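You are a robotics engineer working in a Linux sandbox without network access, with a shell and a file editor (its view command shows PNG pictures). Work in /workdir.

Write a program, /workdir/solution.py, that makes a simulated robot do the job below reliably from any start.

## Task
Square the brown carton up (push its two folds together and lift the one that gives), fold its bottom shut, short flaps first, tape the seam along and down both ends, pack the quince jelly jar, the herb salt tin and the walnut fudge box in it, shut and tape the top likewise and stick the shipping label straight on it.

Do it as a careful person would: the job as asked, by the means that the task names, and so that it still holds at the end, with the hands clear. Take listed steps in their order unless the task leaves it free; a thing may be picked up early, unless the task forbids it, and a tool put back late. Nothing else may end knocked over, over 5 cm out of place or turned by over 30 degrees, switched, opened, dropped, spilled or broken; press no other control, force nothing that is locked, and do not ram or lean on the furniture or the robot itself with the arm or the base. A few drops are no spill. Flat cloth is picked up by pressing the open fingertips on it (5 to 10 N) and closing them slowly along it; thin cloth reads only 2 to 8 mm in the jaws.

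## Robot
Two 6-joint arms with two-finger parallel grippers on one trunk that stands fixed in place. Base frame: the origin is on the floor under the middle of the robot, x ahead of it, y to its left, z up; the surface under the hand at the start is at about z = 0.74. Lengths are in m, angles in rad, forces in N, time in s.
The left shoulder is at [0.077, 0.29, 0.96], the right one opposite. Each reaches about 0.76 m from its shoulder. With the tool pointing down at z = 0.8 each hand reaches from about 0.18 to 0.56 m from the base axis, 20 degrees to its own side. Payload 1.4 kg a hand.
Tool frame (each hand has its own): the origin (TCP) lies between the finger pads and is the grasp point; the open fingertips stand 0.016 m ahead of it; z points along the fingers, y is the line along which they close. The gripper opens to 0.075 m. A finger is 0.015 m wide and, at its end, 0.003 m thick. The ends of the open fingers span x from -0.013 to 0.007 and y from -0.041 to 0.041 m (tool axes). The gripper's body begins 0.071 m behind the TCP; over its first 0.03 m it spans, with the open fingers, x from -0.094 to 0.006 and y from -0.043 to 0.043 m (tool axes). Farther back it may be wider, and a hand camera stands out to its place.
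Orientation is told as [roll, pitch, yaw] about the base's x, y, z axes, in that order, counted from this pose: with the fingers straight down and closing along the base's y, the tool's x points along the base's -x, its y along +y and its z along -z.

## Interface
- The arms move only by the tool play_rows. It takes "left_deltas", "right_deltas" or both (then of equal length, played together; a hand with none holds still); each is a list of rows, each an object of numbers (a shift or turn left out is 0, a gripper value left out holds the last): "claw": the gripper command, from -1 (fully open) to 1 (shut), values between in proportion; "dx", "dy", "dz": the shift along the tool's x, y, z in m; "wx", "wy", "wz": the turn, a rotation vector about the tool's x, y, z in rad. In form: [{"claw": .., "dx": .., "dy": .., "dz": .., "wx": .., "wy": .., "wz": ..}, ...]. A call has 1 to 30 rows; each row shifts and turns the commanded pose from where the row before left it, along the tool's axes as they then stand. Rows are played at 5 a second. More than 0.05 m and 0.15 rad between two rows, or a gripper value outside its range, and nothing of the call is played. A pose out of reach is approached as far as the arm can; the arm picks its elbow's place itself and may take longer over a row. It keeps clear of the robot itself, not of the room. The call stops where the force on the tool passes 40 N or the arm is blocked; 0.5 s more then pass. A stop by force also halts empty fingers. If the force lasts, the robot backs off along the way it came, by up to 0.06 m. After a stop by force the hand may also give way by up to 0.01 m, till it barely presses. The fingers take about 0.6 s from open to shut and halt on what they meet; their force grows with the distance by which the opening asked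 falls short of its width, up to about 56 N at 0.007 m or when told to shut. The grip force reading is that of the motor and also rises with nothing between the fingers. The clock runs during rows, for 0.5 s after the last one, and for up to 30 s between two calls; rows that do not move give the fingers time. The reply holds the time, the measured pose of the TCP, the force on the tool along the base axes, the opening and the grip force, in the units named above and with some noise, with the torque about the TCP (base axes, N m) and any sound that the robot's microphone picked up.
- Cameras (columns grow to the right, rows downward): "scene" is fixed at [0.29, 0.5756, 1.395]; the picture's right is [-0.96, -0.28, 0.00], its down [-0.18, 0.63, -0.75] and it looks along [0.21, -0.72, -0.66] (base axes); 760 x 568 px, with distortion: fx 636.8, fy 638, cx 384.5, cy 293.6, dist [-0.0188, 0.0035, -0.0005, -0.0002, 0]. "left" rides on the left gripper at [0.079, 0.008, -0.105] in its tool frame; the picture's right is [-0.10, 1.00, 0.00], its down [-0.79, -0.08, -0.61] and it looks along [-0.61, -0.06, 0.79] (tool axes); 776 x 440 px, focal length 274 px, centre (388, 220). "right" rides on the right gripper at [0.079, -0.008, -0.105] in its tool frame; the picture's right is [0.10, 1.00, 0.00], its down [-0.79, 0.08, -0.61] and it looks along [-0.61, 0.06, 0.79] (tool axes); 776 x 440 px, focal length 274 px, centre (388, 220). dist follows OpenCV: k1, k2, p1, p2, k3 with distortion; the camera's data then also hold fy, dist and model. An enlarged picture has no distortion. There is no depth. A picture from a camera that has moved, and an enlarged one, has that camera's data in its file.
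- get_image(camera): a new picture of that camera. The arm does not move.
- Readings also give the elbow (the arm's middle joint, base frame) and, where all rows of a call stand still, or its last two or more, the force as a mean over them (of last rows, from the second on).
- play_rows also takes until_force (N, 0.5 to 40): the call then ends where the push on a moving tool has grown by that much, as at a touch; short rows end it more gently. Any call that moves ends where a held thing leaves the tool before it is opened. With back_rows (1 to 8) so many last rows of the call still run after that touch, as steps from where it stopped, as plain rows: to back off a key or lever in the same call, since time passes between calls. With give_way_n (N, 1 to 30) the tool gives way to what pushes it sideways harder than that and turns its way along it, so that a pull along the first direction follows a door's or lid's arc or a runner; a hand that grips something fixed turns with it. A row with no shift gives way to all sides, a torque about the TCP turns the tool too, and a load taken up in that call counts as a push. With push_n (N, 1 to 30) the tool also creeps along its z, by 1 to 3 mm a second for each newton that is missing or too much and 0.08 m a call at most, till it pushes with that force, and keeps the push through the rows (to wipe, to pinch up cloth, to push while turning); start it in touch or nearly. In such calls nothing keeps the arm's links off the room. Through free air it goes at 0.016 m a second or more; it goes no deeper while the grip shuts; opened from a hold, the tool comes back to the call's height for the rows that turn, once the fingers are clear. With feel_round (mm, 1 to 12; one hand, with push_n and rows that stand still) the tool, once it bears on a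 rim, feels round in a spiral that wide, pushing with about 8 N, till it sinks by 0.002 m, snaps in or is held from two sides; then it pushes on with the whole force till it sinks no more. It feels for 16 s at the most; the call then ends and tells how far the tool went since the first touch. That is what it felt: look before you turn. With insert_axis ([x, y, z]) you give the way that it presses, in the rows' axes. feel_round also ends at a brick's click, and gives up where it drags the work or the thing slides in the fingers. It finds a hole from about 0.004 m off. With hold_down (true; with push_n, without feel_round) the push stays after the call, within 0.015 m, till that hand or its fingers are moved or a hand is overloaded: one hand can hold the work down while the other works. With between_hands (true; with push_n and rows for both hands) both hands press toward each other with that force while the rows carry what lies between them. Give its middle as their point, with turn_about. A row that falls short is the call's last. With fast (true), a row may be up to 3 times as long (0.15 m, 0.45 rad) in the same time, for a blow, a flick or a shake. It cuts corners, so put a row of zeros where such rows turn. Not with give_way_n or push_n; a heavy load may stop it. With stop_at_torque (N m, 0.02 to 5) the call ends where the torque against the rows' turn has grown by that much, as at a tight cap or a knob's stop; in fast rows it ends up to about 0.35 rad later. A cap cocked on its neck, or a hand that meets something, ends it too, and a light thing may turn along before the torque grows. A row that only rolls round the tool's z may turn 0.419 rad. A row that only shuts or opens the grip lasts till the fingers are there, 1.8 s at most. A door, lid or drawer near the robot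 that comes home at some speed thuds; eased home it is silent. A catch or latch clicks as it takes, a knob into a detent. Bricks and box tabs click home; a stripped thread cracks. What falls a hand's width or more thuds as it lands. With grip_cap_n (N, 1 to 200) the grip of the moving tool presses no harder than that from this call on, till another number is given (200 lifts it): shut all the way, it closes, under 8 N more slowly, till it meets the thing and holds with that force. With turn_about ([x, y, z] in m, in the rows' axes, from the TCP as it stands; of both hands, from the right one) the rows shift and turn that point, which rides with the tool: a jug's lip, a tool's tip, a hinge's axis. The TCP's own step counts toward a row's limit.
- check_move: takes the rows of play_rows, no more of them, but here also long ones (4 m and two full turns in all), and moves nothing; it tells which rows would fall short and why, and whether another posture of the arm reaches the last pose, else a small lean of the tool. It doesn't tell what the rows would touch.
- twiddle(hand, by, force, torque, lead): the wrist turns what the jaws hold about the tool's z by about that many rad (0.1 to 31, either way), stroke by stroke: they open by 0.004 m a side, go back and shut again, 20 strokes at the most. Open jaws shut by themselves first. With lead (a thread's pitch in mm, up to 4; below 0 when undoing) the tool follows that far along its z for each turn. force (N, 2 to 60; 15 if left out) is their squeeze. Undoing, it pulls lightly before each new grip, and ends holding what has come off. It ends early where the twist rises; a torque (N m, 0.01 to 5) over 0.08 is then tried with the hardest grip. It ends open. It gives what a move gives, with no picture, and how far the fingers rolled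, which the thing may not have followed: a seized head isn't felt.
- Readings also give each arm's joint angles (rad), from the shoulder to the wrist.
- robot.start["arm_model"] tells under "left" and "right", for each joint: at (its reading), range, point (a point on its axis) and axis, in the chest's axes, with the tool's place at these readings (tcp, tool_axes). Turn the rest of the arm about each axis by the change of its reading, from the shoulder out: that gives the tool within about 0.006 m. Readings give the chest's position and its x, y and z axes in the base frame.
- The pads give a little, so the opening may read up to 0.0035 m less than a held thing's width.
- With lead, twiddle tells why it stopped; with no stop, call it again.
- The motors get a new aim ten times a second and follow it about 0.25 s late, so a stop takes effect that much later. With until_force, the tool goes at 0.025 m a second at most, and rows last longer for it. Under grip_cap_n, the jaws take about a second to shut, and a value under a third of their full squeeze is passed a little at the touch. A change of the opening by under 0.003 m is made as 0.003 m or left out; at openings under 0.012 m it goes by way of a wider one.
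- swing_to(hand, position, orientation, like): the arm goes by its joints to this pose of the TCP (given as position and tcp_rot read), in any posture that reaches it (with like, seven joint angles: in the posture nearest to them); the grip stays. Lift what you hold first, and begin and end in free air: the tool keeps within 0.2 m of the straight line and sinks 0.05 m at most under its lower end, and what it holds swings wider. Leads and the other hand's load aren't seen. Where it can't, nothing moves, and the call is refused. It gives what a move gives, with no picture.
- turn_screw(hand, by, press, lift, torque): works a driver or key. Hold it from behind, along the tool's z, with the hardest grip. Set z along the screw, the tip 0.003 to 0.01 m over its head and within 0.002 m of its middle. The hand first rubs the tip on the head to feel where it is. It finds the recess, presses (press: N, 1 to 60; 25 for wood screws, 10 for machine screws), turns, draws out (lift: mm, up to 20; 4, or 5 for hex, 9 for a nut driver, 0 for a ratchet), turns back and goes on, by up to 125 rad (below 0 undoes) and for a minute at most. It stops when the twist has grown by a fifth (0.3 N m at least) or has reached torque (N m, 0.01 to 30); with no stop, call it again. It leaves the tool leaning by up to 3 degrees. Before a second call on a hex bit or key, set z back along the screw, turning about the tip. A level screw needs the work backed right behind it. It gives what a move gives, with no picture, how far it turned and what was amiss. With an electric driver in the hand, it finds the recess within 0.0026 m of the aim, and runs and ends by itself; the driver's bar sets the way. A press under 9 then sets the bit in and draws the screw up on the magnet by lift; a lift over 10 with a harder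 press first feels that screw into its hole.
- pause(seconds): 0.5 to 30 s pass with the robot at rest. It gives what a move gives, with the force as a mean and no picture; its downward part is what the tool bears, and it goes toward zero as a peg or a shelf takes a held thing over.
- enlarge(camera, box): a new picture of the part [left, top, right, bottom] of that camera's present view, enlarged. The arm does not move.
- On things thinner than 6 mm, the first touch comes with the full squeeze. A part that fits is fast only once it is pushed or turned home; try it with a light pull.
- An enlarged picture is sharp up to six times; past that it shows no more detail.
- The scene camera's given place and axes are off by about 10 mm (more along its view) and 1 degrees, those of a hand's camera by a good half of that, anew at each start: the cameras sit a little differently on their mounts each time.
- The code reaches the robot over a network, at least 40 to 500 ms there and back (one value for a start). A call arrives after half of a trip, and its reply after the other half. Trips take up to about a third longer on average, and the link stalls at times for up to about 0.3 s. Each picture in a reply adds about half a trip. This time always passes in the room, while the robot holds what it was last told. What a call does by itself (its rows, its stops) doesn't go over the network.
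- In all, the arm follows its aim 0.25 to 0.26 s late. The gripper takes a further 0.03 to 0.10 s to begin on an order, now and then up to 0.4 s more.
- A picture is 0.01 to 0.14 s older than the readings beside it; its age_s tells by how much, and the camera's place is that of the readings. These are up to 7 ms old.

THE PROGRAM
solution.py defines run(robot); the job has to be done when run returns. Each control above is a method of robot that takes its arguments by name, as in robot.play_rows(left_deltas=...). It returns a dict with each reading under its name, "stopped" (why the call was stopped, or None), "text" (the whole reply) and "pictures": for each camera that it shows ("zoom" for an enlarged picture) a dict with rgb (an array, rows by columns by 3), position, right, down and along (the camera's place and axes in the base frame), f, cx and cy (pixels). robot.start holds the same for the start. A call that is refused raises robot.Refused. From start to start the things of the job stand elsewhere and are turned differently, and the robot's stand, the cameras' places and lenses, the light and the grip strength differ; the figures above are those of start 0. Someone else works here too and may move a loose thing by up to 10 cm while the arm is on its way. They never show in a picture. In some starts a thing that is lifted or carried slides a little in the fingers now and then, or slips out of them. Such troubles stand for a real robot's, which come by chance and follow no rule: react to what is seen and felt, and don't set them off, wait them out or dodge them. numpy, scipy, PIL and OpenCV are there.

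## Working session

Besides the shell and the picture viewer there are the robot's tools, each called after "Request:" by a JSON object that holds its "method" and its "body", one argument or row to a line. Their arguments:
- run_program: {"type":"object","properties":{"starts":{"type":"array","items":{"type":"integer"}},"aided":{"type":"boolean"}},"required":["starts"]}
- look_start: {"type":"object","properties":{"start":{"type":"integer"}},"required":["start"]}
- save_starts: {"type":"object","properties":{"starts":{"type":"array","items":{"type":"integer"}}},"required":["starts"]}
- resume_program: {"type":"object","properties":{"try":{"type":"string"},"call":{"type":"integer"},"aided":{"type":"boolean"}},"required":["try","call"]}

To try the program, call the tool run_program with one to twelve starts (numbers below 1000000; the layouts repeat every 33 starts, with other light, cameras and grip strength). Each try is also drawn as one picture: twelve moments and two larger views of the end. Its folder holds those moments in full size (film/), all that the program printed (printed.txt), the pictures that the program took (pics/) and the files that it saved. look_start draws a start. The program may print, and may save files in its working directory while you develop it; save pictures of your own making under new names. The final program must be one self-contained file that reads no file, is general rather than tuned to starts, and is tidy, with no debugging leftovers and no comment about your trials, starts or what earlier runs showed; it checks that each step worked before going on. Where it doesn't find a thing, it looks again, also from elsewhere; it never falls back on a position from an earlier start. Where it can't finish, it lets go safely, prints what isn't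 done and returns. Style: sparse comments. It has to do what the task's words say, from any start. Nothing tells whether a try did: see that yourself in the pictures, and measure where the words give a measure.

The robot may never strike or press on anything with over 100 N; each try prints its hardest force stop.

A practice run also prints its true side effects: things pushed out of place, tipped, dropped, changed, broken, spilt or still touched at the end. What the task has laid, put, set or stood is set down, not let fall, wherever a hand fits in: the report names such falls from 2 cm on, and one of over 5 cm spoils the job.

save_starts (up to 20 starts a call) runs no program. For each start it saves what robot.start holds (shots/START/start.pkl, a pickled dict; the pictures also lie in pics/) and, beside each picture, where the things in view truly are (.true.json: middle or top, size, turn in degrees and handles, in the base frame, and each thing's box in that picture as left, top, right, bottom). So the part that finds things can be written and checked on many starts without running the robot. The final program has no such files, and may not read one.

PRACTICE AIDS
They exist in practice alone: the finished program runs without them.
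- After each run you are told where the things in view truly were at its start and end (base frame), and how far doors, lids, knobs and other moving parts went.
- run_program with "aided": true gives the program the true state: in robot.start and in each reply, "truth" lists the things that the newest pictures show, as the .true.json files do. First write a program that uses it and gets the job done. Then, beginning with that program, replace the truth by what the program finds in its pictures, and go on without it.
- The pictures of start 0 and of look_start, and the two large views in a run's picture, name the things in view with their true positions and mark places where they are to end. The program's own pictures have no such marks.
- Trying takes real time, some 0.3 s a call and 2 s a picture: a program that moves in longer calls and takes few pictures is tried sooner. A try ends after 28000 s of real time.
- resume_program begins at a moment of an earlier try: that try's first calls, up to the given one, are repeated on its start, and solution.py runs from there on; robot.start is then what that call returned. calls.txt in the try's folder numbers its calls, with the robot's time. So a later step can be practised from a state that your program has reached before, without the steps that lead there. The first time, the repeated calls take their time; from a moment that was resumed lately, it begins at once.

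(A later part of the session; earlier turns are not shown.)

```bash
cd /workdir && cat src/i_shut.py src/j_pack.py src/k_tape.py src/l_label.py
```

```text
# ---------------------------------------------------------------- shutting an end

def fold_short_flaps(rig, most):
    """Each hand bends a short flap in with the pad of a finger, both at once so that the carton stays put."""
    c, flaps, width = rig.carton, dict(zip(HANDS, SHORTS)), 0.04
    slant, tilt, side = grid(range(-48, 49, 8), range(0, 61, 6), (-1, 1))
    R = rx(-rad(tilt)) @ slanted(slant, side)
    pads = np.c_[0 * side + 0.003, -side * width / 2, 0 * side + 0.014]
    options = pose(R) @ shift(-pads)
    points = hand_points(width)
    points = points[points[:, 2] < -0.012]
    creases = {hand: c.flap(*flaps[hand], 0) for hand in HANDS}
    F = {hand: pose(axes(creases[other_of(hand)][:3, 3] - T[:3, 3], T[:3, 0]), T[:3, 3])
         for hand, T in creases.items()}

    def spot(hand, part, out=0.0, up=0.0):
        return F[hand] @ shift(rx(rad(most[hand]) * part) @ [0, 0.055 + up, -CARD / 2 - out])

    def bent(part):
        return c.but(flaps={flaps[hand]: rad(most[hand]) * part for hand in HANDS})

    H = {}
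    for hand in HANDS * 2:
        other = other_of(hand)
        stages = [(spot(hand, *way), {**rig.solids(carton=bent(way[0]).solids([flaps[hand]])),
                                      **(arm_solids(other, spot(other, *way) @ H[other], width) if H else {})})
                  for way in ((0, .025, .03), (0,), (.3,), (.6,), (.92,))]
        k = select(hand, 'fold a short flap', options, stages, points, abs(slant) * .003 + abs(tilt - 15) * .006, .015)
        H[hand], rig[hand].point = options[k], pads[k]

    def follow(parts, force, step, *off):
        pushes = {hand: F[hand][:3, :3] @ rx(rad(most[hand]) * parts[-1]) @ EZ * force for hand in HANDS}
        rig.move(**{hand: [spot(hand, part, *off) @ H[hand] for part in parts] for hand in HANDS}, step=step,
                 pushes=pushes)

    rig.travel(**{hand: spot(hand, 0, .025, .03) @ H[hand] for hand in HANDS}, jaws=dict.fromkeys(HANDS, width))
    follow([0], 0, .015, .008)
    rig.settle(*HANDS)
    follow([.06], 2.5, .012)
    for first, last in ((.06, .22), (.22, .5), (.5, .75), (.75, 1)):
        follow(np.linspace(first, last, 5), 3.3, .012)
    rig.call('pause', seconds=4)
    rig.debug('bent')
    follow(np.linspace(1, .47, 8), 0, .02)
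    rig.move(**{hand: rig[hand].aim @ shift(-EZ * .03) for hand in HANDS})
    for arm in rig.arms.values():
        arm.point = TIP
    return rig.see_carton(bent(0.58))


def pinch_end(rig, flap, others):
    """The left hand takes an upright long flap by its near end. Returns the hold."""
    c, way = rig.carton, 1 if flap == FRONT else -1
    holds, slant, _ = pinches(way * np.arange(48, 97, 8), -way * np.array([.08, .07]), 0.018)
    stages = [(c.flap(*flap, rad(angle)), {**rig.solids(carton=c.solids([flap, *SHORTS])), **others})
              for angle in (0, 40, 75)] + [(c.flap(*flap, rad(80)), TRUNK, -EZ * 3)]
    H = holds[select('left', 'bend a long flap', holds, stages, hand_points(0.01), abs(abs(slant) - 80) * .002)]
    A = c.flap(*flap) @ H
    rig.travel(left=A @ shift(-EZ * 0.045), jaws={'left': 0.04})
    rig.move(left=A, step=0.015)
    rig.settle('left')
    rig.play({'left': [A] * 4}, {'left': [.02, .01, 0]})
    need(rig['left'].width > 0.0008, 'a long flap is not between the fingers')
    return H


def bend(rig, flap, H, first, last, down):
    poses = [rig.carton.flap(*flap, rad(angle)) @ H for angle in np.linspace(first, last, 8)]
    rig.move(left=poses, step=0.012, pushes={'left': -EZ * down})


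def let_spring(rig, flap, H):
    bend(rig, flap, H, 80, 48, 0)
    rig.play({'left': [rig['left'].aim] * 3}, {'left': 0.025})
    rig.move(left=rig['left'].aim @ shift(-EZ * 0.05), step=0.02)
    return rig.see_carton(rig.carton.but(flaps={flap: rad(45), **dict.fromkeys(SHORTS, rad(87))}))


def bend_long_flaps(rig):
    """Bends the long flaps till they stay half shut; under the first, the right hand holds the short ones down."""
    c = rig.carton
    lid = c.lid()
    tilt, aside = grid(range(10, 41, 5), (.025, .035, .045))
    holds = pose(rx(-rad(tilt)) @ axes(-EZ, EY), np.c_[0 * tilt, aside, 0 * tilt - 0.03]) @ shift(-TIP)
    stages = [(lid @ shift([0, .015, .07]), rig.solids(carton=c.folded(0, -15, 80).solids())),
              *((lid, rig.solids(carton=c.folded(angle, -15).solids(SHORTS))) for angle in (0, 40, 75))]
    hold = lid @ holds[select('right', 'hold the short flaps', holds, stages, hand_points(OPEN), tilt * .002)]
    H = pinch_end(rig, FRONT, arm_solids('right', hold, OPEN))
    rig.travel(right=raised(hold, 0.02) @ shift(-EZ * 0.05), jaws={'right': OPEN})
    rig.settle('right')
    rig.move(right=[raised(hold, 0.008) @ shift(-EZ * 0.04), hold], step=0.015, pushes={'right': -EZ * 2})
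    rig.debug('held')
    bend(rig, FRONT, H, 0, 80, 2)
    rig.debug('rolled')
    rig.move(right=hold @ shift(-EZ * 0.06), pushes={'right': 0 * EZ})
    rig.believe(c.folded(80, 0, 90))
    rig.travel(right=REST['right'])
    let_spring(rig, FRONT, H)
    H = pinch_end(rig, BACK, {})
    rig.press(left=-EZ * 2.5)
    bend(rig, BACK, H, 0, 80, 2.5)
    rig.call('pause', seconds=4)
    rig.debug('rolled')
    return let_spring(rig, BACK, H)


def hold_shut(rig, others):
    """The left hand presses both long flaps down with its open fingertips, and stays clear of the other solids."""
    shut, point = rig.carton.folded(90, 90, 90), np.array([.005, 0, .016])
    lid = shut.lid()
    tilt, along = grid(range(30, 76, 5), (.04, .06, .08))
    holds = pose(ry(rad(tilt)) @ axes(-EZ, EX), along[:, None] * EX) @ shift(-point)
    around = rig.solids(carton=shut.solids([FRONT, BACK, *SHORTS]))
    stages = [(raised(lid, 0.07), rig.solids()), *((lid, {**around, **solids}) for solids in others)]
    H = lid @ holds[select('left', 'hold the flaps down', holds, stages, hand_points(.03), tilt * .004 + along * 2, .02)]
    rig['left'].point = point
    rig.travel(left=raised(H, 0.08), jaws={'left': OPEN})
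    rig.move(left=raised(H, 0.05))
    rig.settle('left')
    angles, radius = rad(np.r_[np.linspace(40, 90, 14), 90, 90]), 0.058
    widths = np.minimum(OPEN, SHORT + CARD - 2 * radius * np.sin(angles) + CARD * np.cos(angles))
    pushes = -EZ * np.interp(np.arange(16), [-1, 3, 8, 15], [0, 5, 8, 11])[:, None]
    rig.play({'left': [raised(H, radius * np.cos(angle)) for angle in angles]}, {'left': widths}, {'left': pushes})
    return rig.see_carton(shut)
# ---------------------------------------------------------------- loose things

# For each: its width in the jaws, their opening, their squeeze, its weight and its centre of mass.
GRIPS = {'box': (.05, OPEN, 12, 1.2, (0, 0, .018)), 'jar': (.054, OPEN, 25, 2.2, (0, 0, .037)),
         'tin': (.052, OPEN, 20, 1.2, (0, 0, .03)), 'gun': (.022, .055, 200, 4.5, (.02, 0, .029))}
# For each good: its place on the carton's floor, its lean toward the middle, the tool's pitch, and the grip's place.
STOWAGE = {'box': ((0, -.038), -20, -5, .01), 'jar': ((0, .034), 12, 10, 0), 'tin': ((.067, .03), 12, 5, 0)}
FLOOR = 2 * CARD + 0.0005


def over(rig, name, G):
    return [(raised(G, up), rig.solids(None, [name])) for up in (0, .06)]


def pick_up(rig, hand, name, holds, cost=0.0):
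    """Takes a thing with the best of the holds and lifts it a little. Returns the hold as it came out."""
    arm, (width, jaws, squeeze, weight, centre) = rig[hand], GRIPS[name]
    for _ in range(5):
        before = rig.places[name]
        roll = np.abs(ik(hand, before @ holds)[0][:, 5]) * 0.05
        H = holds[select(hand, f'take the {name}', holds, over(rig, name, before), hand_points(jaws), cost + roll)]
        rig.travel(**{hand: raised(before @ H, 0.065)}, jaws={hand: jaws})
        G = rig.see(name, hand)
        if (np.array(gap(G, before)) > [0.02, 0.2]).any():
            continue
        if not rig.move(**{hand: [raised(G @ H, 0.045), G @ H]}, step=0.02):
            rig.settle(hand)
            rig.grip(hand, 0, grip_cap_n=squeeze)
            if abs(arm.width - width) < 0.006:
                H = inv(G) @ arm.now()
                arm.carry(apply(inv(H), points_of(name)), weight, apply(inv(H), centre))
                del rig.things[name]
                rig.move(**{hand: raised(G @ H, 0.03)}, step=0.02)
                return H
        rig.grip(hand, jaws)
        rig.move(**{hand: raised(G @ H, 0.065)})
    raise Failed(f'the {name} could not be gripped')


def let_go(rig, hand, width):
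    rig[hand].carry()
    rig[hand].point = TIP
    rig.play({hand: [rig[hand].aim] * 4}, {hand: width}, grip_cap_n=200)


def put_down(rig, hand, name, G, H):
    rig.travel(**{hand: raised(G @ H, 0.03)})
    rig.move(**{hand: raised(G @ H, 0.004)}, step=0.012)
    rig[hand].carry()
    rig.move(**{hand: raised(G @ H, -0.001)}, step=0.005)
    let_go(rig, hand, GRIPS[name][1])
    rig.move(**{hand: raised(G @ H, 0.065)})
    rig.note(name, G)
    rig.see(name, hand)


def holds_on(name, pitches, along=0.0):
    """The tool's poses on a good, with the fingertips a little under its top, and the pitch of each."""
    yaw, pitch = grid((0, 180) if name == 'box' else range(0, 360, 15), pitches)
    R = rz(rad(yaw)) @ ry(rad(pitch)) @ axes(-EZ, EX)
    depth = 0.018 if name == 'box' else 0.023
    return pose(R, rz(rad(yaw)) @ EX * along + EZ * (GOODS[name][2] - depth)) @ shift(-TIP), pitch


def move_good(rig, name, spots, cost, suits=lambda G: True):
    """The left hand takes a good to the cheapest free spot that suits."""
    holds, pitch = holds_on(name, range(-55, 16, 10))
    radius, P = np.hypot(*GOODS[name][:2]) / 2, np.c_[spots, np.full(len(spots), TABLE + 0.015)]
    cost = cost + 8 * np.maximum(0, radius + 0.035 - rig.room(P, [name]))
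    spots = spots[np.argsort(cost + 99 * (rig.on_table(P) < radius / 2 + 0.02))][:40]
    H = pick_up(rig, 'left', name, holds, np.abs(pitch + 20) * .004)
    turns = pose(rz(rad(np.arange(0, 360, 10))))
    for spot in spots:
        G = planar(*spot, 0)
        crowded = rig.room(apply(G @ turns, points_of(name)), [name]).min(1) < 0.015
        k, merit = best_of('left', turns @ H, over(rig, name, G), hand_points(OPEN), 0,
                           np.abs(ik('left', G @ turns @ H)[0][:, 5]) * 0.1 + crowded, 0.012)
        if merit > 0.5 and not crowded[k] and suits(G @ turns[k]):
            return put_down(rig, 'left', name, G @ turns[k], H)
    put_down(rig, 'left', name, rig.places[name], H)
    raise Failed(f'there is no room for the {name}')


def make_room(rig, flat, sliding):
    """Moves the goods that stand where the carton or the left hand will pass."""
    half = Carton(flat, rad(45))
    states = [Carton(flat, FLAT), Carton(flat, rad(105)), *plan_standing(rig, half)[3],
              *(standing(*SPOT[False], rad(angle)) for angle in (45, 90, 140)), standing(*TURNED)]
    hand = [flat @ on_strip(-.145, 0) @ plan_opening(rig, flat)[0]]
    if sliding:
        hand += [T @ shift(-EX * .01) @ plan_slide(rig, rig.carton.frame, flat)[0]['left'] for T in (rig.carton.frame, flat)]
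    swept = np.vstack([*(state.points() for state in states), *apply(np.array(hand), hand_points(0))])
    spots = np.c_[tuple(grid(np.arange(.27, .55, .02), np.arange(0, .42, .02)))]
    for name in sorted(GOODS, key=lambda name: -rig.places[name][1, 3]):
        low = swept[swept[:, 2] < TABLE + GOODS[name][2] + 0.03]
        if distance(rig.things[name][''], low).min() < 0.025:
            away = np.linalg.norm(spots[:, None] - low[:, :2], axis=2).min(1) - GOODS[name][0] / 2
            near = np.linalg.norm(spots - rig.places[name][:2, 3], axis=1)
            move_good(rig, name, spots, near + 10 * np.maximum(0, 0.05 - away))


def stow(rig, name):
    """The right hand sets a good down in the carton, leaning so that the hand stays clear of the walls."""
    (x, y), lean, pitch, along = STOWAGE[name]
    holds = holds_on(name, [pitch], along)[0]

    def in_reach(G):
        return best_of('right', holds, over(rig, name, G), hand_points(OPEN), room=0.012)[1] > 0.6

    if not in_reach(rig.places[name]):
        spots = np.c_[tuple(grid(np.arange(.29, .46, .02), np.arange(-.06, .1, .02)))]
        move_good(rig, name, spots, np.linalg.norm(spots - [.32, -.02], axis=1), in_reach)
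    rig.travel(left=REST['left'])
    pick_up(rig, 'right', name, holds)
    lid = rig.see_carton(rig.carton).lid()
    floor = planar(*lid[:2, 3], heading(lid[:3, 0]), TABLE + FLOOR)
    edge = -np.sign(y) * GOODS[name][1] / 2 * EY

    def inside(up, part):
        T = floor @ shift(np.array([x, y * part, up]) + edge) @ pose(rx(rad(lean) * part)) @ shift(-edge)
        return within_reach('right', T @ holds[0])

    way = [inside(*point) for point in ((.205, 0), (.15, 0), (.1, .3), (.06, .75), (.015, 1))]
    rig.travel(right=way[0])
    rig.move(right=way[1:], step=0.025)
    rig.settle('right')
    rig.move(right=inside(-0.002, 1), step=0.008)
    let_go(rig, 'right', GOODS[name][1] + 0.01)
    rig.move(right=[inside(0, 1) @ shift(-EZ * 0.03), *way[2:0:-1], inside(0.18, 0)], step=0.025)
    rig.travel(right=REST['right'])
# ---------------------------------------------------------------- taping

# The roller's way: mm along the seam, mm over the lid, the handle's rise in degrees, N along, N up, and rows.
FAR_HALF = [(-135, -62, 84, 0, 0, 4), (-120.5, -62, 84, 1.5, 0, 4), (-120.5, -62, 84, 5.5, 0, 4),
            (-120.5, -62, 84, 5.5, .5, 4), (-120.5, -8, 84, 5.5, .8, 8), (-120.5, -8, 84, 5.5, .8, 4),
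            (-120.5, -8, 84, 1.5, .5, 3), (-118.5, 6, 84, 1.5, .3, 3), (-110, 9, 83, 1.5, -.5, 3),
            (-110, 8.4, 82, 2.7, -5, 3), (-110, 8.4, 82, 2.7, -5, 4), (-110, 9, 82, 1, -.5, 3), (-97, 13, 80, 1, 0, 3),
            (-97, 13, 80, 1, 0, 2), (-97, 12, 80, .5, -6, 3), (-97, 12, 80, .5, -6, 3), (-60, 12, 68, .5, -6, 5)]
NEAR_HALF = [(0, 12, 56, .5, -6, 6), (50, 12, 48, .5, -6, 5), (98, 12, 43, .5, -6, 5), (98, 12, 43, .5, -6, 3),
             (100, 12, 42, .5, -2, 2), (110, 8.4, 42, 0, -1.5, 3), (110, 8.4, 42, -1.8, -5, 3),
             (110, 8.4, 42, -1.8, -5, 4), (111, 9, 41, 0, -1, 3), (121.5, 3, 39, 0, -.3, 3), (120.5, -9, 36, -1, -.3, 3),
             (120.5, -9, 36, -5.5, -.5, 4), (120.5, -9, 36, -5.5, -.5, 3), (120.5, -30, 31, -5.5, -.8, 4),
             (120.5, -62, 30, -5.5, -.8, 4)]
CUT = [(120.5, -62, 38, -4.5, -.3, 3), (120.5, -62, 62, -4.5, -.3, 9), (120.5, -62, 62, 0, 0, 3),
       (145, -62, 62, 0, 0, 4)]
BACKHAND = pose(ry(-rad(20)) @ axes(-EZ, EX), [-.045, -.017, .008]) @ shift(-TIP)
FOREHANDS = pose(ry(-rad(np.arange(10, 36, 6.0))) @ axes(-EZ, -EX), [-.06, -.017, .012]) @ shift(-TIP)


def gun_at(along, up, rise):
    """The gun's frame in the lid's."""
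    R = ry(-rad(rise)) @ np.array([[-1.0, 0, 0], [0, 0, 1], [0, 1, 0]])
    return pose(R, np.array([along, 0, up]) / 1000) @ shift(-ROLLER)


def stage_gun(rig, flat):
    """Lays the tape gun aside, turned so that the right hand can take it as it has to for taping."""
    G, points = rig.places['gun'], points_of('gun')
    x, y, yaw = grid(np.arange(.3, .53, .02), np.arange(-.74, -.5, .02), rad(np.arange(0, 61, 10)))
    spots = pose(rz(yaw), np.c_[x, y, 0 * x + TABLE])
    P = apply(spots, points[::2])
    busy = np.vstack([apply(flat, [[.3, -.1, 0], [.3, 0, 0], [.26, .12, 0]]), [*SPOT[False][:2], TABLE] + rings([0, 0], .2, [0])])
    away = np.linalg.norm(P[:, :, None, :2] - busy[:, :2], axis=3).min((1, 2))
    cost = 8 * np.maximum(0, 0.1 - away) + np.hypot(x - .37, y + .66)
    cost += 99 * ((rig.on_table(apply(spots, [.03, 0, 0])) < 0.05) | (rig.room(P, ['gun']).min(1) < 0.02))
    best = (-9, None, None)
    for k in np.argsort(cost)[:150]:
        stages = over(rig, 'gun', spots[k])
        if 1 - cost[k] > best[0] and (merit := best_of('right', BACKHAND[None], stages, hand_points(.055))[1]) > 0.3:
            j, other = best_of('right', FOREHANDS, stages + over(rig, 'gun', G), hand_points(.055), room=.012)
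            best = max(best, (min(merit, other) - cost[k], spots[k], j), key=lambda plan: plan[0])
    need(best[0] > -1, 'there is no room for the tape gun')
    H = pick_up(rig, 'right', 'gun', FOREHANDS, 0.1 * np.abs(np.arange(len(FOREHANDS)) - best[2]))
    home = rig.places['gun']
    put_down(rig, 'right', 'gun', best[1], H)
    return home


def return_gun(rig, home):
    stages = over(rig, 'gun', home)
    merits = [best_of('right', H[None], stages, hand_points(.055), room=.012)[1] for H in FOREHANDS]
    put_down(rig, 'right', 'gun', home, pick_up(rig, 'right', 'gun', FOREHANDS, -np.array(merits)))


def gun_sweep(rig, lid, H, legs, asked=False):
    """The right arm and the gun as solids at each leg, where they stand or where they are asked to."""
    sweep = []
    for *place, along, up, _ in legs:
        T = lid @ gun_at(*place) @ H
        if asked:
            T = fk('right', rig['right'].asked(T, lid[:3, :3] @ [along, 0, up]))
        sweep.append({**arm_solids('right', T, GRIPS['gun'][0]), **solids_of('gun', T @ inv(H))})
    return sweep


def roll_on(rig, lid, H, legs):
    cut = rig.trace('right', [(lid @ gun_at(*place) @ H, lid[:3, :3] @ [along, 0, up], rows)
                              for *place, along, up, rows in legs])
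    need(not cut, f'the tape gun was stopped ({cut})')


def hold_aside(rig, lid, H):
    """The left hand leaves the seam and holds the carton by the far edge of its lid."""
    arm, P = rig['left'], lid @ shift([.06, -.06, 0])
    late = [NEAR_HALF[k] for k in (1, 6, 13, 14)]
    stages = [(P, {**rig.solids(), **solids}) for solids in gun_sweep(rig, lid, H, [FAR_HALF[-1], *late])]
    stages += [(P, grown(solids, 0.02), -EZ * 15) for solids in gun_sweep(rig, lid, H, [*late, *CUT[1::2]], True)]
    hold, merit = choose('left', stages, lambda R: 0.4 * np.arccos(-R[:, 2, 2]))
    need(merit > 0.1, 'the left hand finds no way to hold the carton')
    rig.press(left=0 * EZ)
    rig.move(left=raised(arm.aim, 0.025))
    arm.point = TIP
    rig.travel(left=raised(P @ hold, 0.025), jaws={'left': 0})
    rig.move(left=P @ hold, step=0.01, pushes={'left': -EZ * 3})
    rig.press(left=-EZ * 15)


def tape(rig):
    """Shuts the long flaps and runs tape up the far wall, along the seam and down the near wall."""
    stand = rig.places['gun']
    lid = hold_shut(rig, gun_sweep(rig, rig.carton.lid(), BACKHAND, FAR_HALF[::8] + FAR_HALF[4:5])).lid()
    rig.debug('shut')
    H = pick_up(rig, 'right', 'gun', BACKHAND[None])
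    rig['right'].point = apply(inv(H), ROLLER)
    rig.travel(right=lid @ gun_at(-150, -60, 80) @ H)
    rig.settle('right')
    rig.press(left=-EZ * 17)
    rig.debug('ready')
    roll_on(rig, lid, H, FAR_HALF)
    rig.debug('half')
    hold_aside(rig, lid, H)
    roll_on(rig, lid, H, NEAR_HALF)
    rig.debug('down')
    roll_on(rig, lid, H, CUT)
    rig.debug('cut')
    rig.press(left=0 * EZ)
    rig.move(left=raised(rig['left'].aim, 0.03))
    rig.travel(left=REST['left'])
    put_down(rig, 'right', 'gun', stand, H)
# ---------------------------------------------------------------- the label

def plan_label(rig, L, lid):
    """A pinch on the label's overhanging corner, how the label tips in it on the stand, and its place on the lid."""
    slant, side, roll, turn, first, last = grid(range(15, 76, 15), (-1, 1), (-1, 1), (0, 180), range(0, 31, 5),
                                                (5, 10, 15))
    ahead, up = np.c_[np.cos(rad(slant)), -side * np.sin(rad(slant)), 0 * slant], roll[:, None] * EZ
    tips = np.c_[0 * slant - 0.03, side * 0.02, 0 * slant]
    holds = pose(np.stack([np.cross(up, ahead), up, ahead], -1), tips) @ shift(-TIP)

    def tipped(pitch, across):
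        corner = np.c_[0 * slant + LABEL[0] / 2, -side * across, 0 * slant]
        return shift(corner) @ pose(rotv(np.cross(EZ, ahead) * rad(pitch)[:, None])) @ shift(-corner)

    taken = tipped(first, 0.02)
    places = pose(rz(rad(turn))) @ shift(side[:, None] * EY * 0.037)
    laid = places @ tipped(last, LABEL[1] / 2)
    meeting = pose((taken @ holds)[:, :3, :3], tips) @ shift(-TIP)
    low = pose((laid @ holds)[:, :3, :3], apply(places @ holds, TIP) + EZ * 0.006) @ shift(-TIP)
    options = np.array([meeting @ shift(-EZ * 0.04), meeting, taken @ holds, laid @ holds, low @ shift(-EZ * 0.04)])
    points = hand_points(0.01)
    k = select('left', 'place the label', options, [(T, rig.solids()) for T in (L, L, L, lid, lid)],
               points[points[:, 2] < -0.012], first * .012 + last * .015 + abs(slant - 60) * .003, 0.008)
    return holds[k], meeting[k], taken[k], places[k], laid[k], low[k]


def take_label(rig, lid):
    """The left hand pinches the label's overhanging corner and lifts it off its stand. Returns the plan for it."""
    for _ in range(4):
        L = raised(rig.see('label', 'left', closely=True), LABEL_HEIGHT)
        H, meeting, taken, place, laid, low = plan_label(rig, L, lid)
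        rig.travel(left=L @ meeting @ shift(-EZ * 0.04), jaws={'left': 0.035})
        rig.move(left=L @ meeting, step=0.015)
        rig.settle('left')
        parts = np.linspace(0, 1, 7)
        rig.play({'left': [between(L @ meeting, L @ taken @ H, t) for t in parts] + [L @ taken @ H] * 2},
                 {'left': 0.024 * (1 - parts)})
        rig.move(left=raised(rig['left'].aim, 0.025), step=0.008)
        rig.debug('lifted')
        rig['left'].carry(apply(inv(H), shell([*-LABEL / 2, 0], [*LABEL / 2, 0], .02)))
        return H, lid @ place, lid @ laid @ H, lid @ low
    raise Failed('the label could not be taken')


def stick_label(rig):
    """The left hand lays the label on one half of the lid; the right one presses it on, part by part."""
    left, lid = rig['left'], rig.see_carton(rig.carton).lid()
    H, D, T, low = take_label(rig, lid)
    dabs = [D @ shift([u, v, 0]) for u, v in ((.025, 0), (.042, 0), (.008, 0), (-.012, 0), (-.04, 0))]
    stages = [*((dabs[0], {**rig.solids(), **arm_solids('left', low @ shift(-EZ * back), .01)}) for back in (0, .04)),
              (raised(dabs[0], .04), {**rig.solids(), **arm_solids('left', raised(T, .03), .01)}),
              (dabs[1], rig.solids()), (dabs[-1], rig.solids())]
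    K, merit = choose('right', stages, lambda R: 0.5 * np.arccos(-R[:, 2, 2]))
    need(merit > 0.1, 'the right hand finds no way to press the label on')

    def dab(P):
        rig.move(right=[raised(P @ K, .015), raised(P @ K, .003)], step=.015)
        rig.move(right=P @ K, step=.005, pushes={'right': -EZ * 6})

    def lift():
        rig.press(right=0 * EZ)
        rig.move(right=raised(rig['right'].aim, .015))

    rig.travel(left=raised(T, 0.03))
    rig.settle('left')
    rig.debug('over')
    left.carry()
    rig.move(left=[T, low], step=.008)
    rig.travel(right=raised(dabs[0] @ K, .04), jaws={'right': 0})
    dab(dabs[0])
    rig.play({'left': [low] * 3}, {'left': .008})
    rig.move(left=raised(low, .002) @ shift(-EZ * .04), step=.008)
    rig.travel(left=REST['left'])
    for P in dabs[1:]:
        lift()
        dab(P)
    lift()
```

```bash
cd /workdir && cat src/m_job.py dev/lab.py
```

```text
# ---------------------------------------------------------------- the job

class Job(Rig):
    """The arms, and what is known of the things on the table."""

    def __init__(self, robot):
        super().__init__(robot)
        self.places, self.carton, self.table, self.width = {}, None, None, None

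    def survey(self):
        views, angles = look_around(self)
        flat = calibrate(self, views, angles)
        self.believe(Carton(planar(*flat), FLAT))
        for name, middle in (('gun', (.42, -.48)), *((name, (.47, .1)) for name in (*GOODS, 'label'))):
            x = find(views[::2], name, middle, 0.28)[0]
            self.note(name, planar(*fit(views, appearance(name), x, (.01, .01, .1), (.005, .003))[0]))
        self.table, self.width, self.things['others'] = map_table(views, self.things, self.carton.middle()[:2])

    def on_table(self, P):
        """How far the points lie inside the table's edges."""
        x, y, _ = np.moveaxis(apply(inv(self.table), P), -1, 0)
        return np.minimum(x, np.minimum(y, self.width - y))

    def room(self, P, without=()):
        """How far the points lie from all things."""
        return np.min([distance(solid, P) for name, solid in self.solids(None, without).items() if name != 'table'], 0)

    def believe(self, carton):
        self.carton, self.things['carton'] = carton, carton.solids()

    def note(self, name, T):
        if name == 'label' and T[0, 0] < 0:
            T = T @ pose(rz(np.pi))
        self.places[name], self.things[name] = T, solids_of(name, T)

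    def glance(self, around):
        """Views of the points from the scene camera, and from each hand that happens to have them in sight."""
        views = [self.view('scene', around)]
        for hand, arm in self.arms.items():
            Y = apply(inv(arm.now() @ arm.mount @ arm.lens), around)
            if (np.abs(Y[:, :2]) < Y[:, 2:] * [1.3, .75]).all(1).mean() > 0.3:
                views.append(self.view(hand))
        return views

    def visit(self, hand, target, direction, distance):
        """A view of the target from a free hand, which then goes back; none if it cannot get there."""
        back = self[hand].aim
        if self[hand].push.any() or len(self[hand].load):
            return []
        try:
            self.travel(**{hand: view_pose(self, hand, target, direction, distance)})
        except Failed:
            return []
        view = self.view(hand)
        self.travel(**{hand: back})
        return [view]

    def see(self, name, hand, closely=False):
        """Finds a loose thing again, first where it was, then all round and from other sides."""
        T = self.places[name]
        x, middle = np.r_[T[:2, 3], heading(T[:3, 0])], T[:3, 3] + EZ * 0.04
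        views = self.visit(hand, middle, [.4, 0, -1], 0.22) if closely else [self.view(hand)]
        found, share = fit(views, appearance(name), x, (.02, .02, .2 if SYMMETRY[name] else 1e-6))[:2]
        for radius, side in ((.12, None), (.15, 0), (.25, .5), (.25, -.5)):
            if share > 0.5:
                break
            views += [self.view('scene', middle + shell([-radius] * 3, [radius] * 3, 1))] if side is None else \
                self.visit(hand, middle, [.4, side, -1], 0.36)
            found, share = find(views, name, x[:2], radius)
        need(share > 0.35, f'the {name} is not to be seen')
        self.note(name, planar(*found[:2], x[2] + (wrap(found[2] - x[2], SYMMETRY[name]) if SYMMETRY[name] else 0)))
        return self.places[name]

    def see_carton(self, *guesses, radius=0.0):
        """Finds the carton in one of the guessed states; looks from other sides as long as it is in doubt."""
        if not radius:
            self.believe(guesses[0])
        P, middle = guesses[0].points(), guesses[0].middle()
        views = self.glance(middle + (P - middle) * (1.3 + 5 * radius))
        for hand, direction in (('right', [.3, .8, -.8]), ('left', [.3, -.8, -.7]), ('right', [.6, .2, -1]), (None, None)):
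            carton, share, error = max((fit_carton(views, c, radius) for c in guesses), key=lambda found: found[1])
            self.debug_fit(views, guesses, radius, carton, share, error)
            if not hand or (share > 0.6 and error < 0.0025):
                break
            views += self.visit(hand, middle, direction, 0.36)
            radius = max(radius, 0.12 * (share < 0.45))
        need(share > 0.4, 'the carton is not to be seen as it should stand')
        self.believe(carton)
        return carton


def prepare(rig):
    flat = flat_goal(rig)
    rig.home = stage_gun(rig, flat)
    sliding = sum(gap(flat, rig.carton.frame)) > 0.001
    make_room(rig, flat, sliding)
    if sliding:
        slide_flat(rig, flat)


def square(rig):
    for _ in range(4):
        if rig.carton.angle < rad(33):
            open_up(rig)
    need(rig.carton.angle > rad(33), 'the carton does not open')
    rig.mark('half')
    stand_up(rig)
    rig.mark('stood')
    for _ in range(3):
        if rig.carton.angle < rad(85):
            square_up(rig, 150)
    need(abs(rig.carton.angle - np.pi / 2) < rad(9), 'the carton does not stay square')


def shut(rig, most):
    fold_short_flaps(rig, most)
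    rig.mark('short%d' % most['left'])
    bend_long_flaps(rig)


def turn(rig):
    for _ in range(4):
        if rig.carton.flaps.get(('front', 'top')) != np.pi / 2:
            turn_over(rig)
    need(rig.carton.flaps.get(('front', 'top')) == np.pi / 2, 'the carton could not be turned over')
    rig.mark('upright')
    shift_carton(rig, standing(*SPOT[True], packed=True))


def pack(rig):
    for name in STOWAGE:
        stow(rig, name)


def finish(rig):
    return_gun(rig, rig.home)
    rig.travel(**REST)


STEPS = [('look round', lambda rig: rig.survey()), ('make room', prepare), ('square the carton up', square),
         ('fold the bottom shut', lambda rig: shut(rig, {'left': 140, 'right': 140})), ('tape the bottom', tape),
         ('turn the carton over', turn), ('pack the goods', pack),
         ('fold the top shut', lambda rig: shut(rig, {'left': 124, 'right': 140})), ('tape the top', tape),
         ('stick the label on', stick_label), ('put the tape gun back', finish)]
"""Development harness: loads src/*.py, adds truth-based looking, marks and prints."""
import os, sys, glob, pickle, time
for _f in sorted(glob.glob('/workdir/src/[a-z]_*.py')): exec(compile(open(_f).read(), _f, 'exec'))
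np.set_printoptions(precision=3, suppress=True, linewidth=220)
DRY = bool(os.environ.get('DRY')); deg = np.degrees
def mm(v): return np.round(np.asarray(v)*1000).astype(int)
def true_carton(things):
    """Carton from one picture's truth."""
    t = {x['name'].replace('brown carton ', ''): x for x in things}
    w = [v['now'] if 'back' not in k else 180-v['now'] for k, v in t.items() if k.endswith('wall')]
    if not w: return None
    c = Carton(np.eye(4), rad(w[0])); P = []; Q = []; A = []; B = []
    for k, v in t.items():
        s = k.split()
        if k == 'brown carton': P.append(EZ*CARD/2); Q.append(v['centre'])
        elif s[-1] == 'wall':
            W, L = c.wall(s[0]); P.append(apply(W, [L/2, 0, -CARD/2])); Q.append(v['centre']); A.append(-EY); B.append(v['axis'])
        elif s[-1] == 'flap':
            F = c.flap(s[0], s[1], 0); P.append(F[:3, 3]); Q.append(v['pivot']); A.append(F[:3, 0]); B.append(v['axis']); c.flaps[s[0], s[1]] = rad(v['now'])
    P, Q = np.array(P), np.array(Q); R = Rotation.align_vectors(np.r_[Q-Q.mean(0), np.array(B)*.07], np.r_[P-P.mean(0), np.array(A)*.07])[0].as_matrix()
    c.frame = pose(R, Q.mean(0)-R@P.mean(0)); return c
def describe(c):
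    R = c.frame[:3, :3]
    return (f"mid={mm(c.middle())} x={R[:,0].round(2)} y={R[:,1].round(2)} wall={deg(c.angle):.1f} " +
            ' '.join(f'{k[0][0]}{k[1][0]}={deg(a):.0f}' for k, a in sorted(c.flaps.items(), key=lambda a: a[0][::-1]) if abs(a) > .03))
def why(hand, H, stages, P, grace=0.):
    for F, S, *f in stages:
        q, m = ik(hand, F@H); q = leaning(hand, q, f[0]) if f else q; d = {k: clearance(hand, q[None], P, {k: v}, grace)[0] for k, v in S.items()}; k = min(d, key=d.get)
        print(f'     p={mm((F@H)[:3,3])} z={(F@H)[:3,2].round(2)} q={q.round(2)} m={m:.2f} {k} {d[k]*1000:.0f}')
def canon(c, packed=None):
    """True carton relabelled so that its upper end is 'bottom' and x points to the left."""
    if abs(c.frame[2,1])<.7: return c
    M=c.middle(); R=c.frame[:3,:3]; fl=dict(c.flaps); ang=c.angle; sw={'front':'back','back':'front','left':'right','right':'left','top':'bottom','bottom':'top'}
    if R[2,1]>0: R=R@rx(np.pi); ang=np.pi-ang; fl={(sw[n] if n in('front','back') else n,sw[e]):a for (n,e),a in fl.items()}
    if R[1,0]<0: R=R@ry(np.pi); fl={(sw[n],e):a for (n,e),a in fl.items()}
    n=Carton(pose(R),ang,fl); return n.but(shift(M-n.middle())@n.frame)

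NAMES={'box':'walnut fudge box','jar':'quince jelly jar','tin':'herb salt tin','gun':'red tape gun','label':'shipping label'}
OPT=dict(cheat=True,debug=True,quiet=False)
def _getstate(v): return {k:x for k,x in v.__dict__.items() if k!='colour'}
def _setstate(v,d):
    v.__dict__.update(d); red,green,blue=np.log(cv2.GaussianBlur(v.rgb.astype(np.float32),(0,0),.6)+4).transpose(2,0,1)
    v.colour=np.dstack([red-green,green-blue,(red+green+blue)/3]); v.colour[~v.free]=np.nan
View.__getstate__=_getstate; View.__setstate__=_setstate
def caller(k=2): return sys._getframe(k).f_code.co_name
def cdiff(c,t):
    d=logr(c.frame[:3,:3]@t.frame[:3,:3].T); fl=[f'{k[0][0]}{k[1][0]}{deg(c.flaps.get(k,0)-a):+.0f}' for k,a in t.flaps.items() if abs(c.flaps.get(k,0)-a)>.1]
    e=(c.middle()-t.middle())*1000; bad=np.linalg.norm(e)>6 or np.linalg.norm(d)>.06 or abs(c.angle-t.angle)>.08
    return f"err={e.round(1)} rot={deg(d).round(1)} wall{deg(c.angle-t.angle):+.1f} {' '.join(fl)}",bad
class Lab(Job):
    def __init__(s, robot):
        s.n=0; s.t=0; s.truth={}; s.tc=None; s.M=np.eye(4); s.fits=[]; s.take(robot.start); Job.__init__(s,robot)
    def take(s,r):
        if r.get('truth') and not DRY:
            for t in r['truth']: s.truth[t['name']]=t
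            s.tc=true_carton(r['truth']) or s.tc
    def true(s): return canon(s.tc.but(s.M@s.tc.frame))
    def true_place(s,name):
        t=s.truth[NAMES[name]]; return s.M@planar(*t['centre'][:2],rad(t['yaw']+90*(name=='label')))
    def call(s,name,**k):
        r=Job.call(s,name,**k); s.n+=1; s.take(r)
        if 'left_position' in r:
            s.t=r['time']; extra=[l for l in r['text'].split('\n') if l.strip() and not l.startswith(('time','left_','right_','chest','left joints','right joints'))]
            if extra: print('  TEXT',s.n,' / '.join(extra)[:200])
        return r
    def play(s,paths,jaws=None,pushes=None,**o):
        if DRY:
            out={}
            for h,p in paths.items():
                q=ik(h,np.array(p[::2]+p[-1:]))[0]; P=np.vstack([hand_points(np.ravel((jaws or {}).get(h,s[h].jaws))[-1]),s[h].load])
                for k,v in s.solids(None if len(paths)==2 else h,['carton']).items():
                    if k not in('table','load') and (d:=clearance(h,q,P,{k:v}).min())<.003 and not (k.split()[0] in NAMES and k.split()[0]==getattr(s,'cur',0)): out[h[0]+':'+k]=int(d*1000)
            if len(paths)==2:
                d=min(clearance('right',ik('right',paths['right'][min(i,len(paths['right'])-1)])[0][None],s['right'].points(),arm_solids('left',paths['left'][min(i,len(paths['left'])-1)],s['left'].jaws))[0] for i in range(0,max(map(len,paths.values())),2))
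                if d<.005: out['arms']=int(d*1000)
            f=sys._getframe(1)
            while f.f_code.co_name in('move','press','grip','settle','trace','together','play'): f=f.f_back
            if out: print('  CLOSE',f.f_code.co_name,f.f_lineno,out)
        r=Job.play(s,paths,jaws,pushes,**o)
        if DRY:
            for h,w in (jaws or {}).items():
                if np.ravel(w)[-1]==0:
                    f=sys._getframe(1); W=.002
                    while f:
                        if f.f_code.co_name=='pick_up': W=GRIPS[f.f_locals['name']][0]
                        f=f.f_back
                    s[h].width=s.robot.w[h]=W
        elif r: print('  CUT',s.n,r)
        return r
    def survey(s):
        if not DRY:
            Job.survey(s); print('  found',*[f"{k} {mm((s.places[k]-s.true_place(k))[:2,3])}" for k in NAMES if NAMES[k] in s.truth],'table',mm(s.table[:2,3]),deg(heading(s.table[:3,0])).round(),s.width,len(s.things['others'])); return
        L=pickle.load(open('/workdir/dev/layouts.pkl','rb'))[s.robot.n]; s.believe(Carton(L['carton'],FLAT)); s.table,s.width,s.things['others']=L['table']
        for k in NAMES: s.note(k,L[k])
        for h in HANDS: s.robot.T[h]=s[h].read=s[h].aim=ASIDE[h]; s[h].sync()
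    def debug_cal(s,x,a,b):
        t=s.truth['brown carton']; s.M=planar(*x[36:])@inv(planar(*t['centre'][:2],rad(t['yaw'])))
        print(f'  cal {np.median(abs(a)):.2f} {np.median(abs(b)):.2f}',deg(x[:6]).round(1),deg(x[12:18]).round(1),'trunk',mm(x[30:36]),'flat',mm(x[36:38]),deg(x[38]).round())
    def see(s,name,hand,**k):
        s.cur=name
        if DRY:
            if k: s.visit(hand,s.places[name][:3,3]+EZ*.04,[.4,0,-1],.22)
            return s.places[name]
        s.truth.pop(NAMES[name],None); before=s.places[name]; s.seen=[]
        try: G=Job.see(s,name,hand,**k)
        finally: pickle.dump((s.seen,name,before,s.true_place(name) if NAMES[name] in s.truth else None),open(f'see_{s.n:03}.pkl','wb'))
        if NAMES[name] in s.truth:
            T=s.true_place(name); print(f'[{s.n} {s.t:.0f}s] {caller()} {name} at',mm(G[:2,3]),'moved',mm((G-before)[:2,3]),'err',((G-T)[:2,3]*1000).round(1),deg(wrap(heading(G[:3,0])-heading(T[:3,0]),SYMMETRY[name] or 1e-9)).round(1),'tilt',s.truth[NAMES[name]].get('tilt'),len(s.seen))
        return G
    def view(s,*a,**k):
        if DRY: return None
        v=Job.view(s,*a,**k); s.seen=getattr(s,'seen',[])[-7:]+[v]; return v
    def debug_fit(s,views,guesses,radius,c,share,error):
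        s.fits.append(f"{''.join(v.camera[0] for v in views)}:{share:.2f}/{error*1000:.1f}"); s.last=(views,guesses,radius)
    def see_carton(s,*guesses,**k):
        if DRY: s.believe(guesses[0]); return s.carton
        s.fits=[]
        try: c=Job.see_carton(s,*guesses,**k)
        except Failed:
            if not OPT['cheat']: raise
            c=guesses[0]
        finally: pickle.dump((*s.last,s.true()),open(f'fit_{s.n:03}.pkl','wb'))
        t=s.true(); text,bad=cdiff(c,t); print(f'[{s.n} {s.t:.0f}s]',caller(),describe(t),'|',text,*s.fits,'BAD'*int(bad))
        if bad and OPT['cheat']:
            g=min(guesses,key=lambda g:gap(g.frame,t.frame)[1]+abs(g.angle-t.angle)); s.believe(g.but(t.frame,t.angle if g.angle!=FLAT else None,{k:a for k,a in t.flaps.items() if g.flaps.get(k)!=np.pi/2}))
        return s.carton
    def debug(s,tag):
        if DRY or not OPT['debug']: return
        s.call('get_image',camera='scene'); c=s.true(); F=c.lid() if abs(c.frame[2,1])>.7 else c.frame
        print(f'[{s.n} {s.t:.0f}s] ({tag})',describe(c),*[f"{h[0]}:{mm(apply(inv(F)@s[h].now(),s[h].point))} e={mm(F[:3,:3].T@(apply(s[h].now(),s[h].point)-apply(s[h].aim,s[h].point)))}" for h in HANDS])
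    def mark(s,name):
        if not DRY: pickle.dump({k:v for k,v in s.__dict__.items() if k not in('robot','seen','last')},open(f'mark_{name}.pkl','wb')); print('MARK',name,'call',s.n)
def describe(c):
    R=c.frame[:3,:3]
    return (f"{mm(c.middle())} yaw={deg(heading(R[:,0])):.0f} up={R[2,1]:.2f} wall={deg(c.angle):.1f} "+' '.join(f'{k[0][0]}{k[1][0]}={deg(a):.0f}' for k,a in sorted(c.flaps.items(),key=lambda a:a[0][::-1]) if abs(a)>.05 and not(k[1]=='top' and abs(a-1.57)<.1)))
_best_of=best_of
def best_of(hand,options,*a,**k):
    i,m=_best_of(hand,options,*a,**k); f=sys._getframe(1)
    if (f.f_code.co_name=='select' or (f.f_code.co_name=='choose' and f.f_locals['spread'] is None)) and m<(.45 if OPT['quiet'] else .7):
        T=a[0][0][0]@(options[i] if np.ndim(options)==3 else options[0,i]); print(f"  low {hand[0]} {f.f_locals.get('what',caller(3))}: m={m:.2f} z={T[:3,2].round(2)}")
        if m<.2 and np.ndim(options)==3 and not OPT['quiet']: why(hand,options[i],a[0],a[1])
    return i,m
if DRY: feel_height=(lambda f: lambda rig,hand,T,push: f(rig,hand,T,push)*0+apply(T,TIP)[2]-TABLE)(feel_height)
def start(robot,steps,mark=None):
    if mark:
        g=Lab.__new__(Lab); g.__dict__.update(pickle.load(open(f'/workdir/runs/{mark}.pkl','rb'))); g.robot=robot
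        if DRY: robot.T={h:g[h].command for h in HANDS}; robot.w={h:g[h].width for h in HANDS}
    else: g=Lab(robot)
    for k in steps:
        try:
            if callable(k): k(g)
            else: STEPS[k][1](g); g.mark(f's{k}')
        except Failed as e:
            print('FAILED',k,e)
            if DRY and not OPT['quiet']: raise
            break
    return g
if DRY:
    _now=Arm.now; Arm.now=lambda s: s.aim if hasattr(s,'aim') else _now(s)
```

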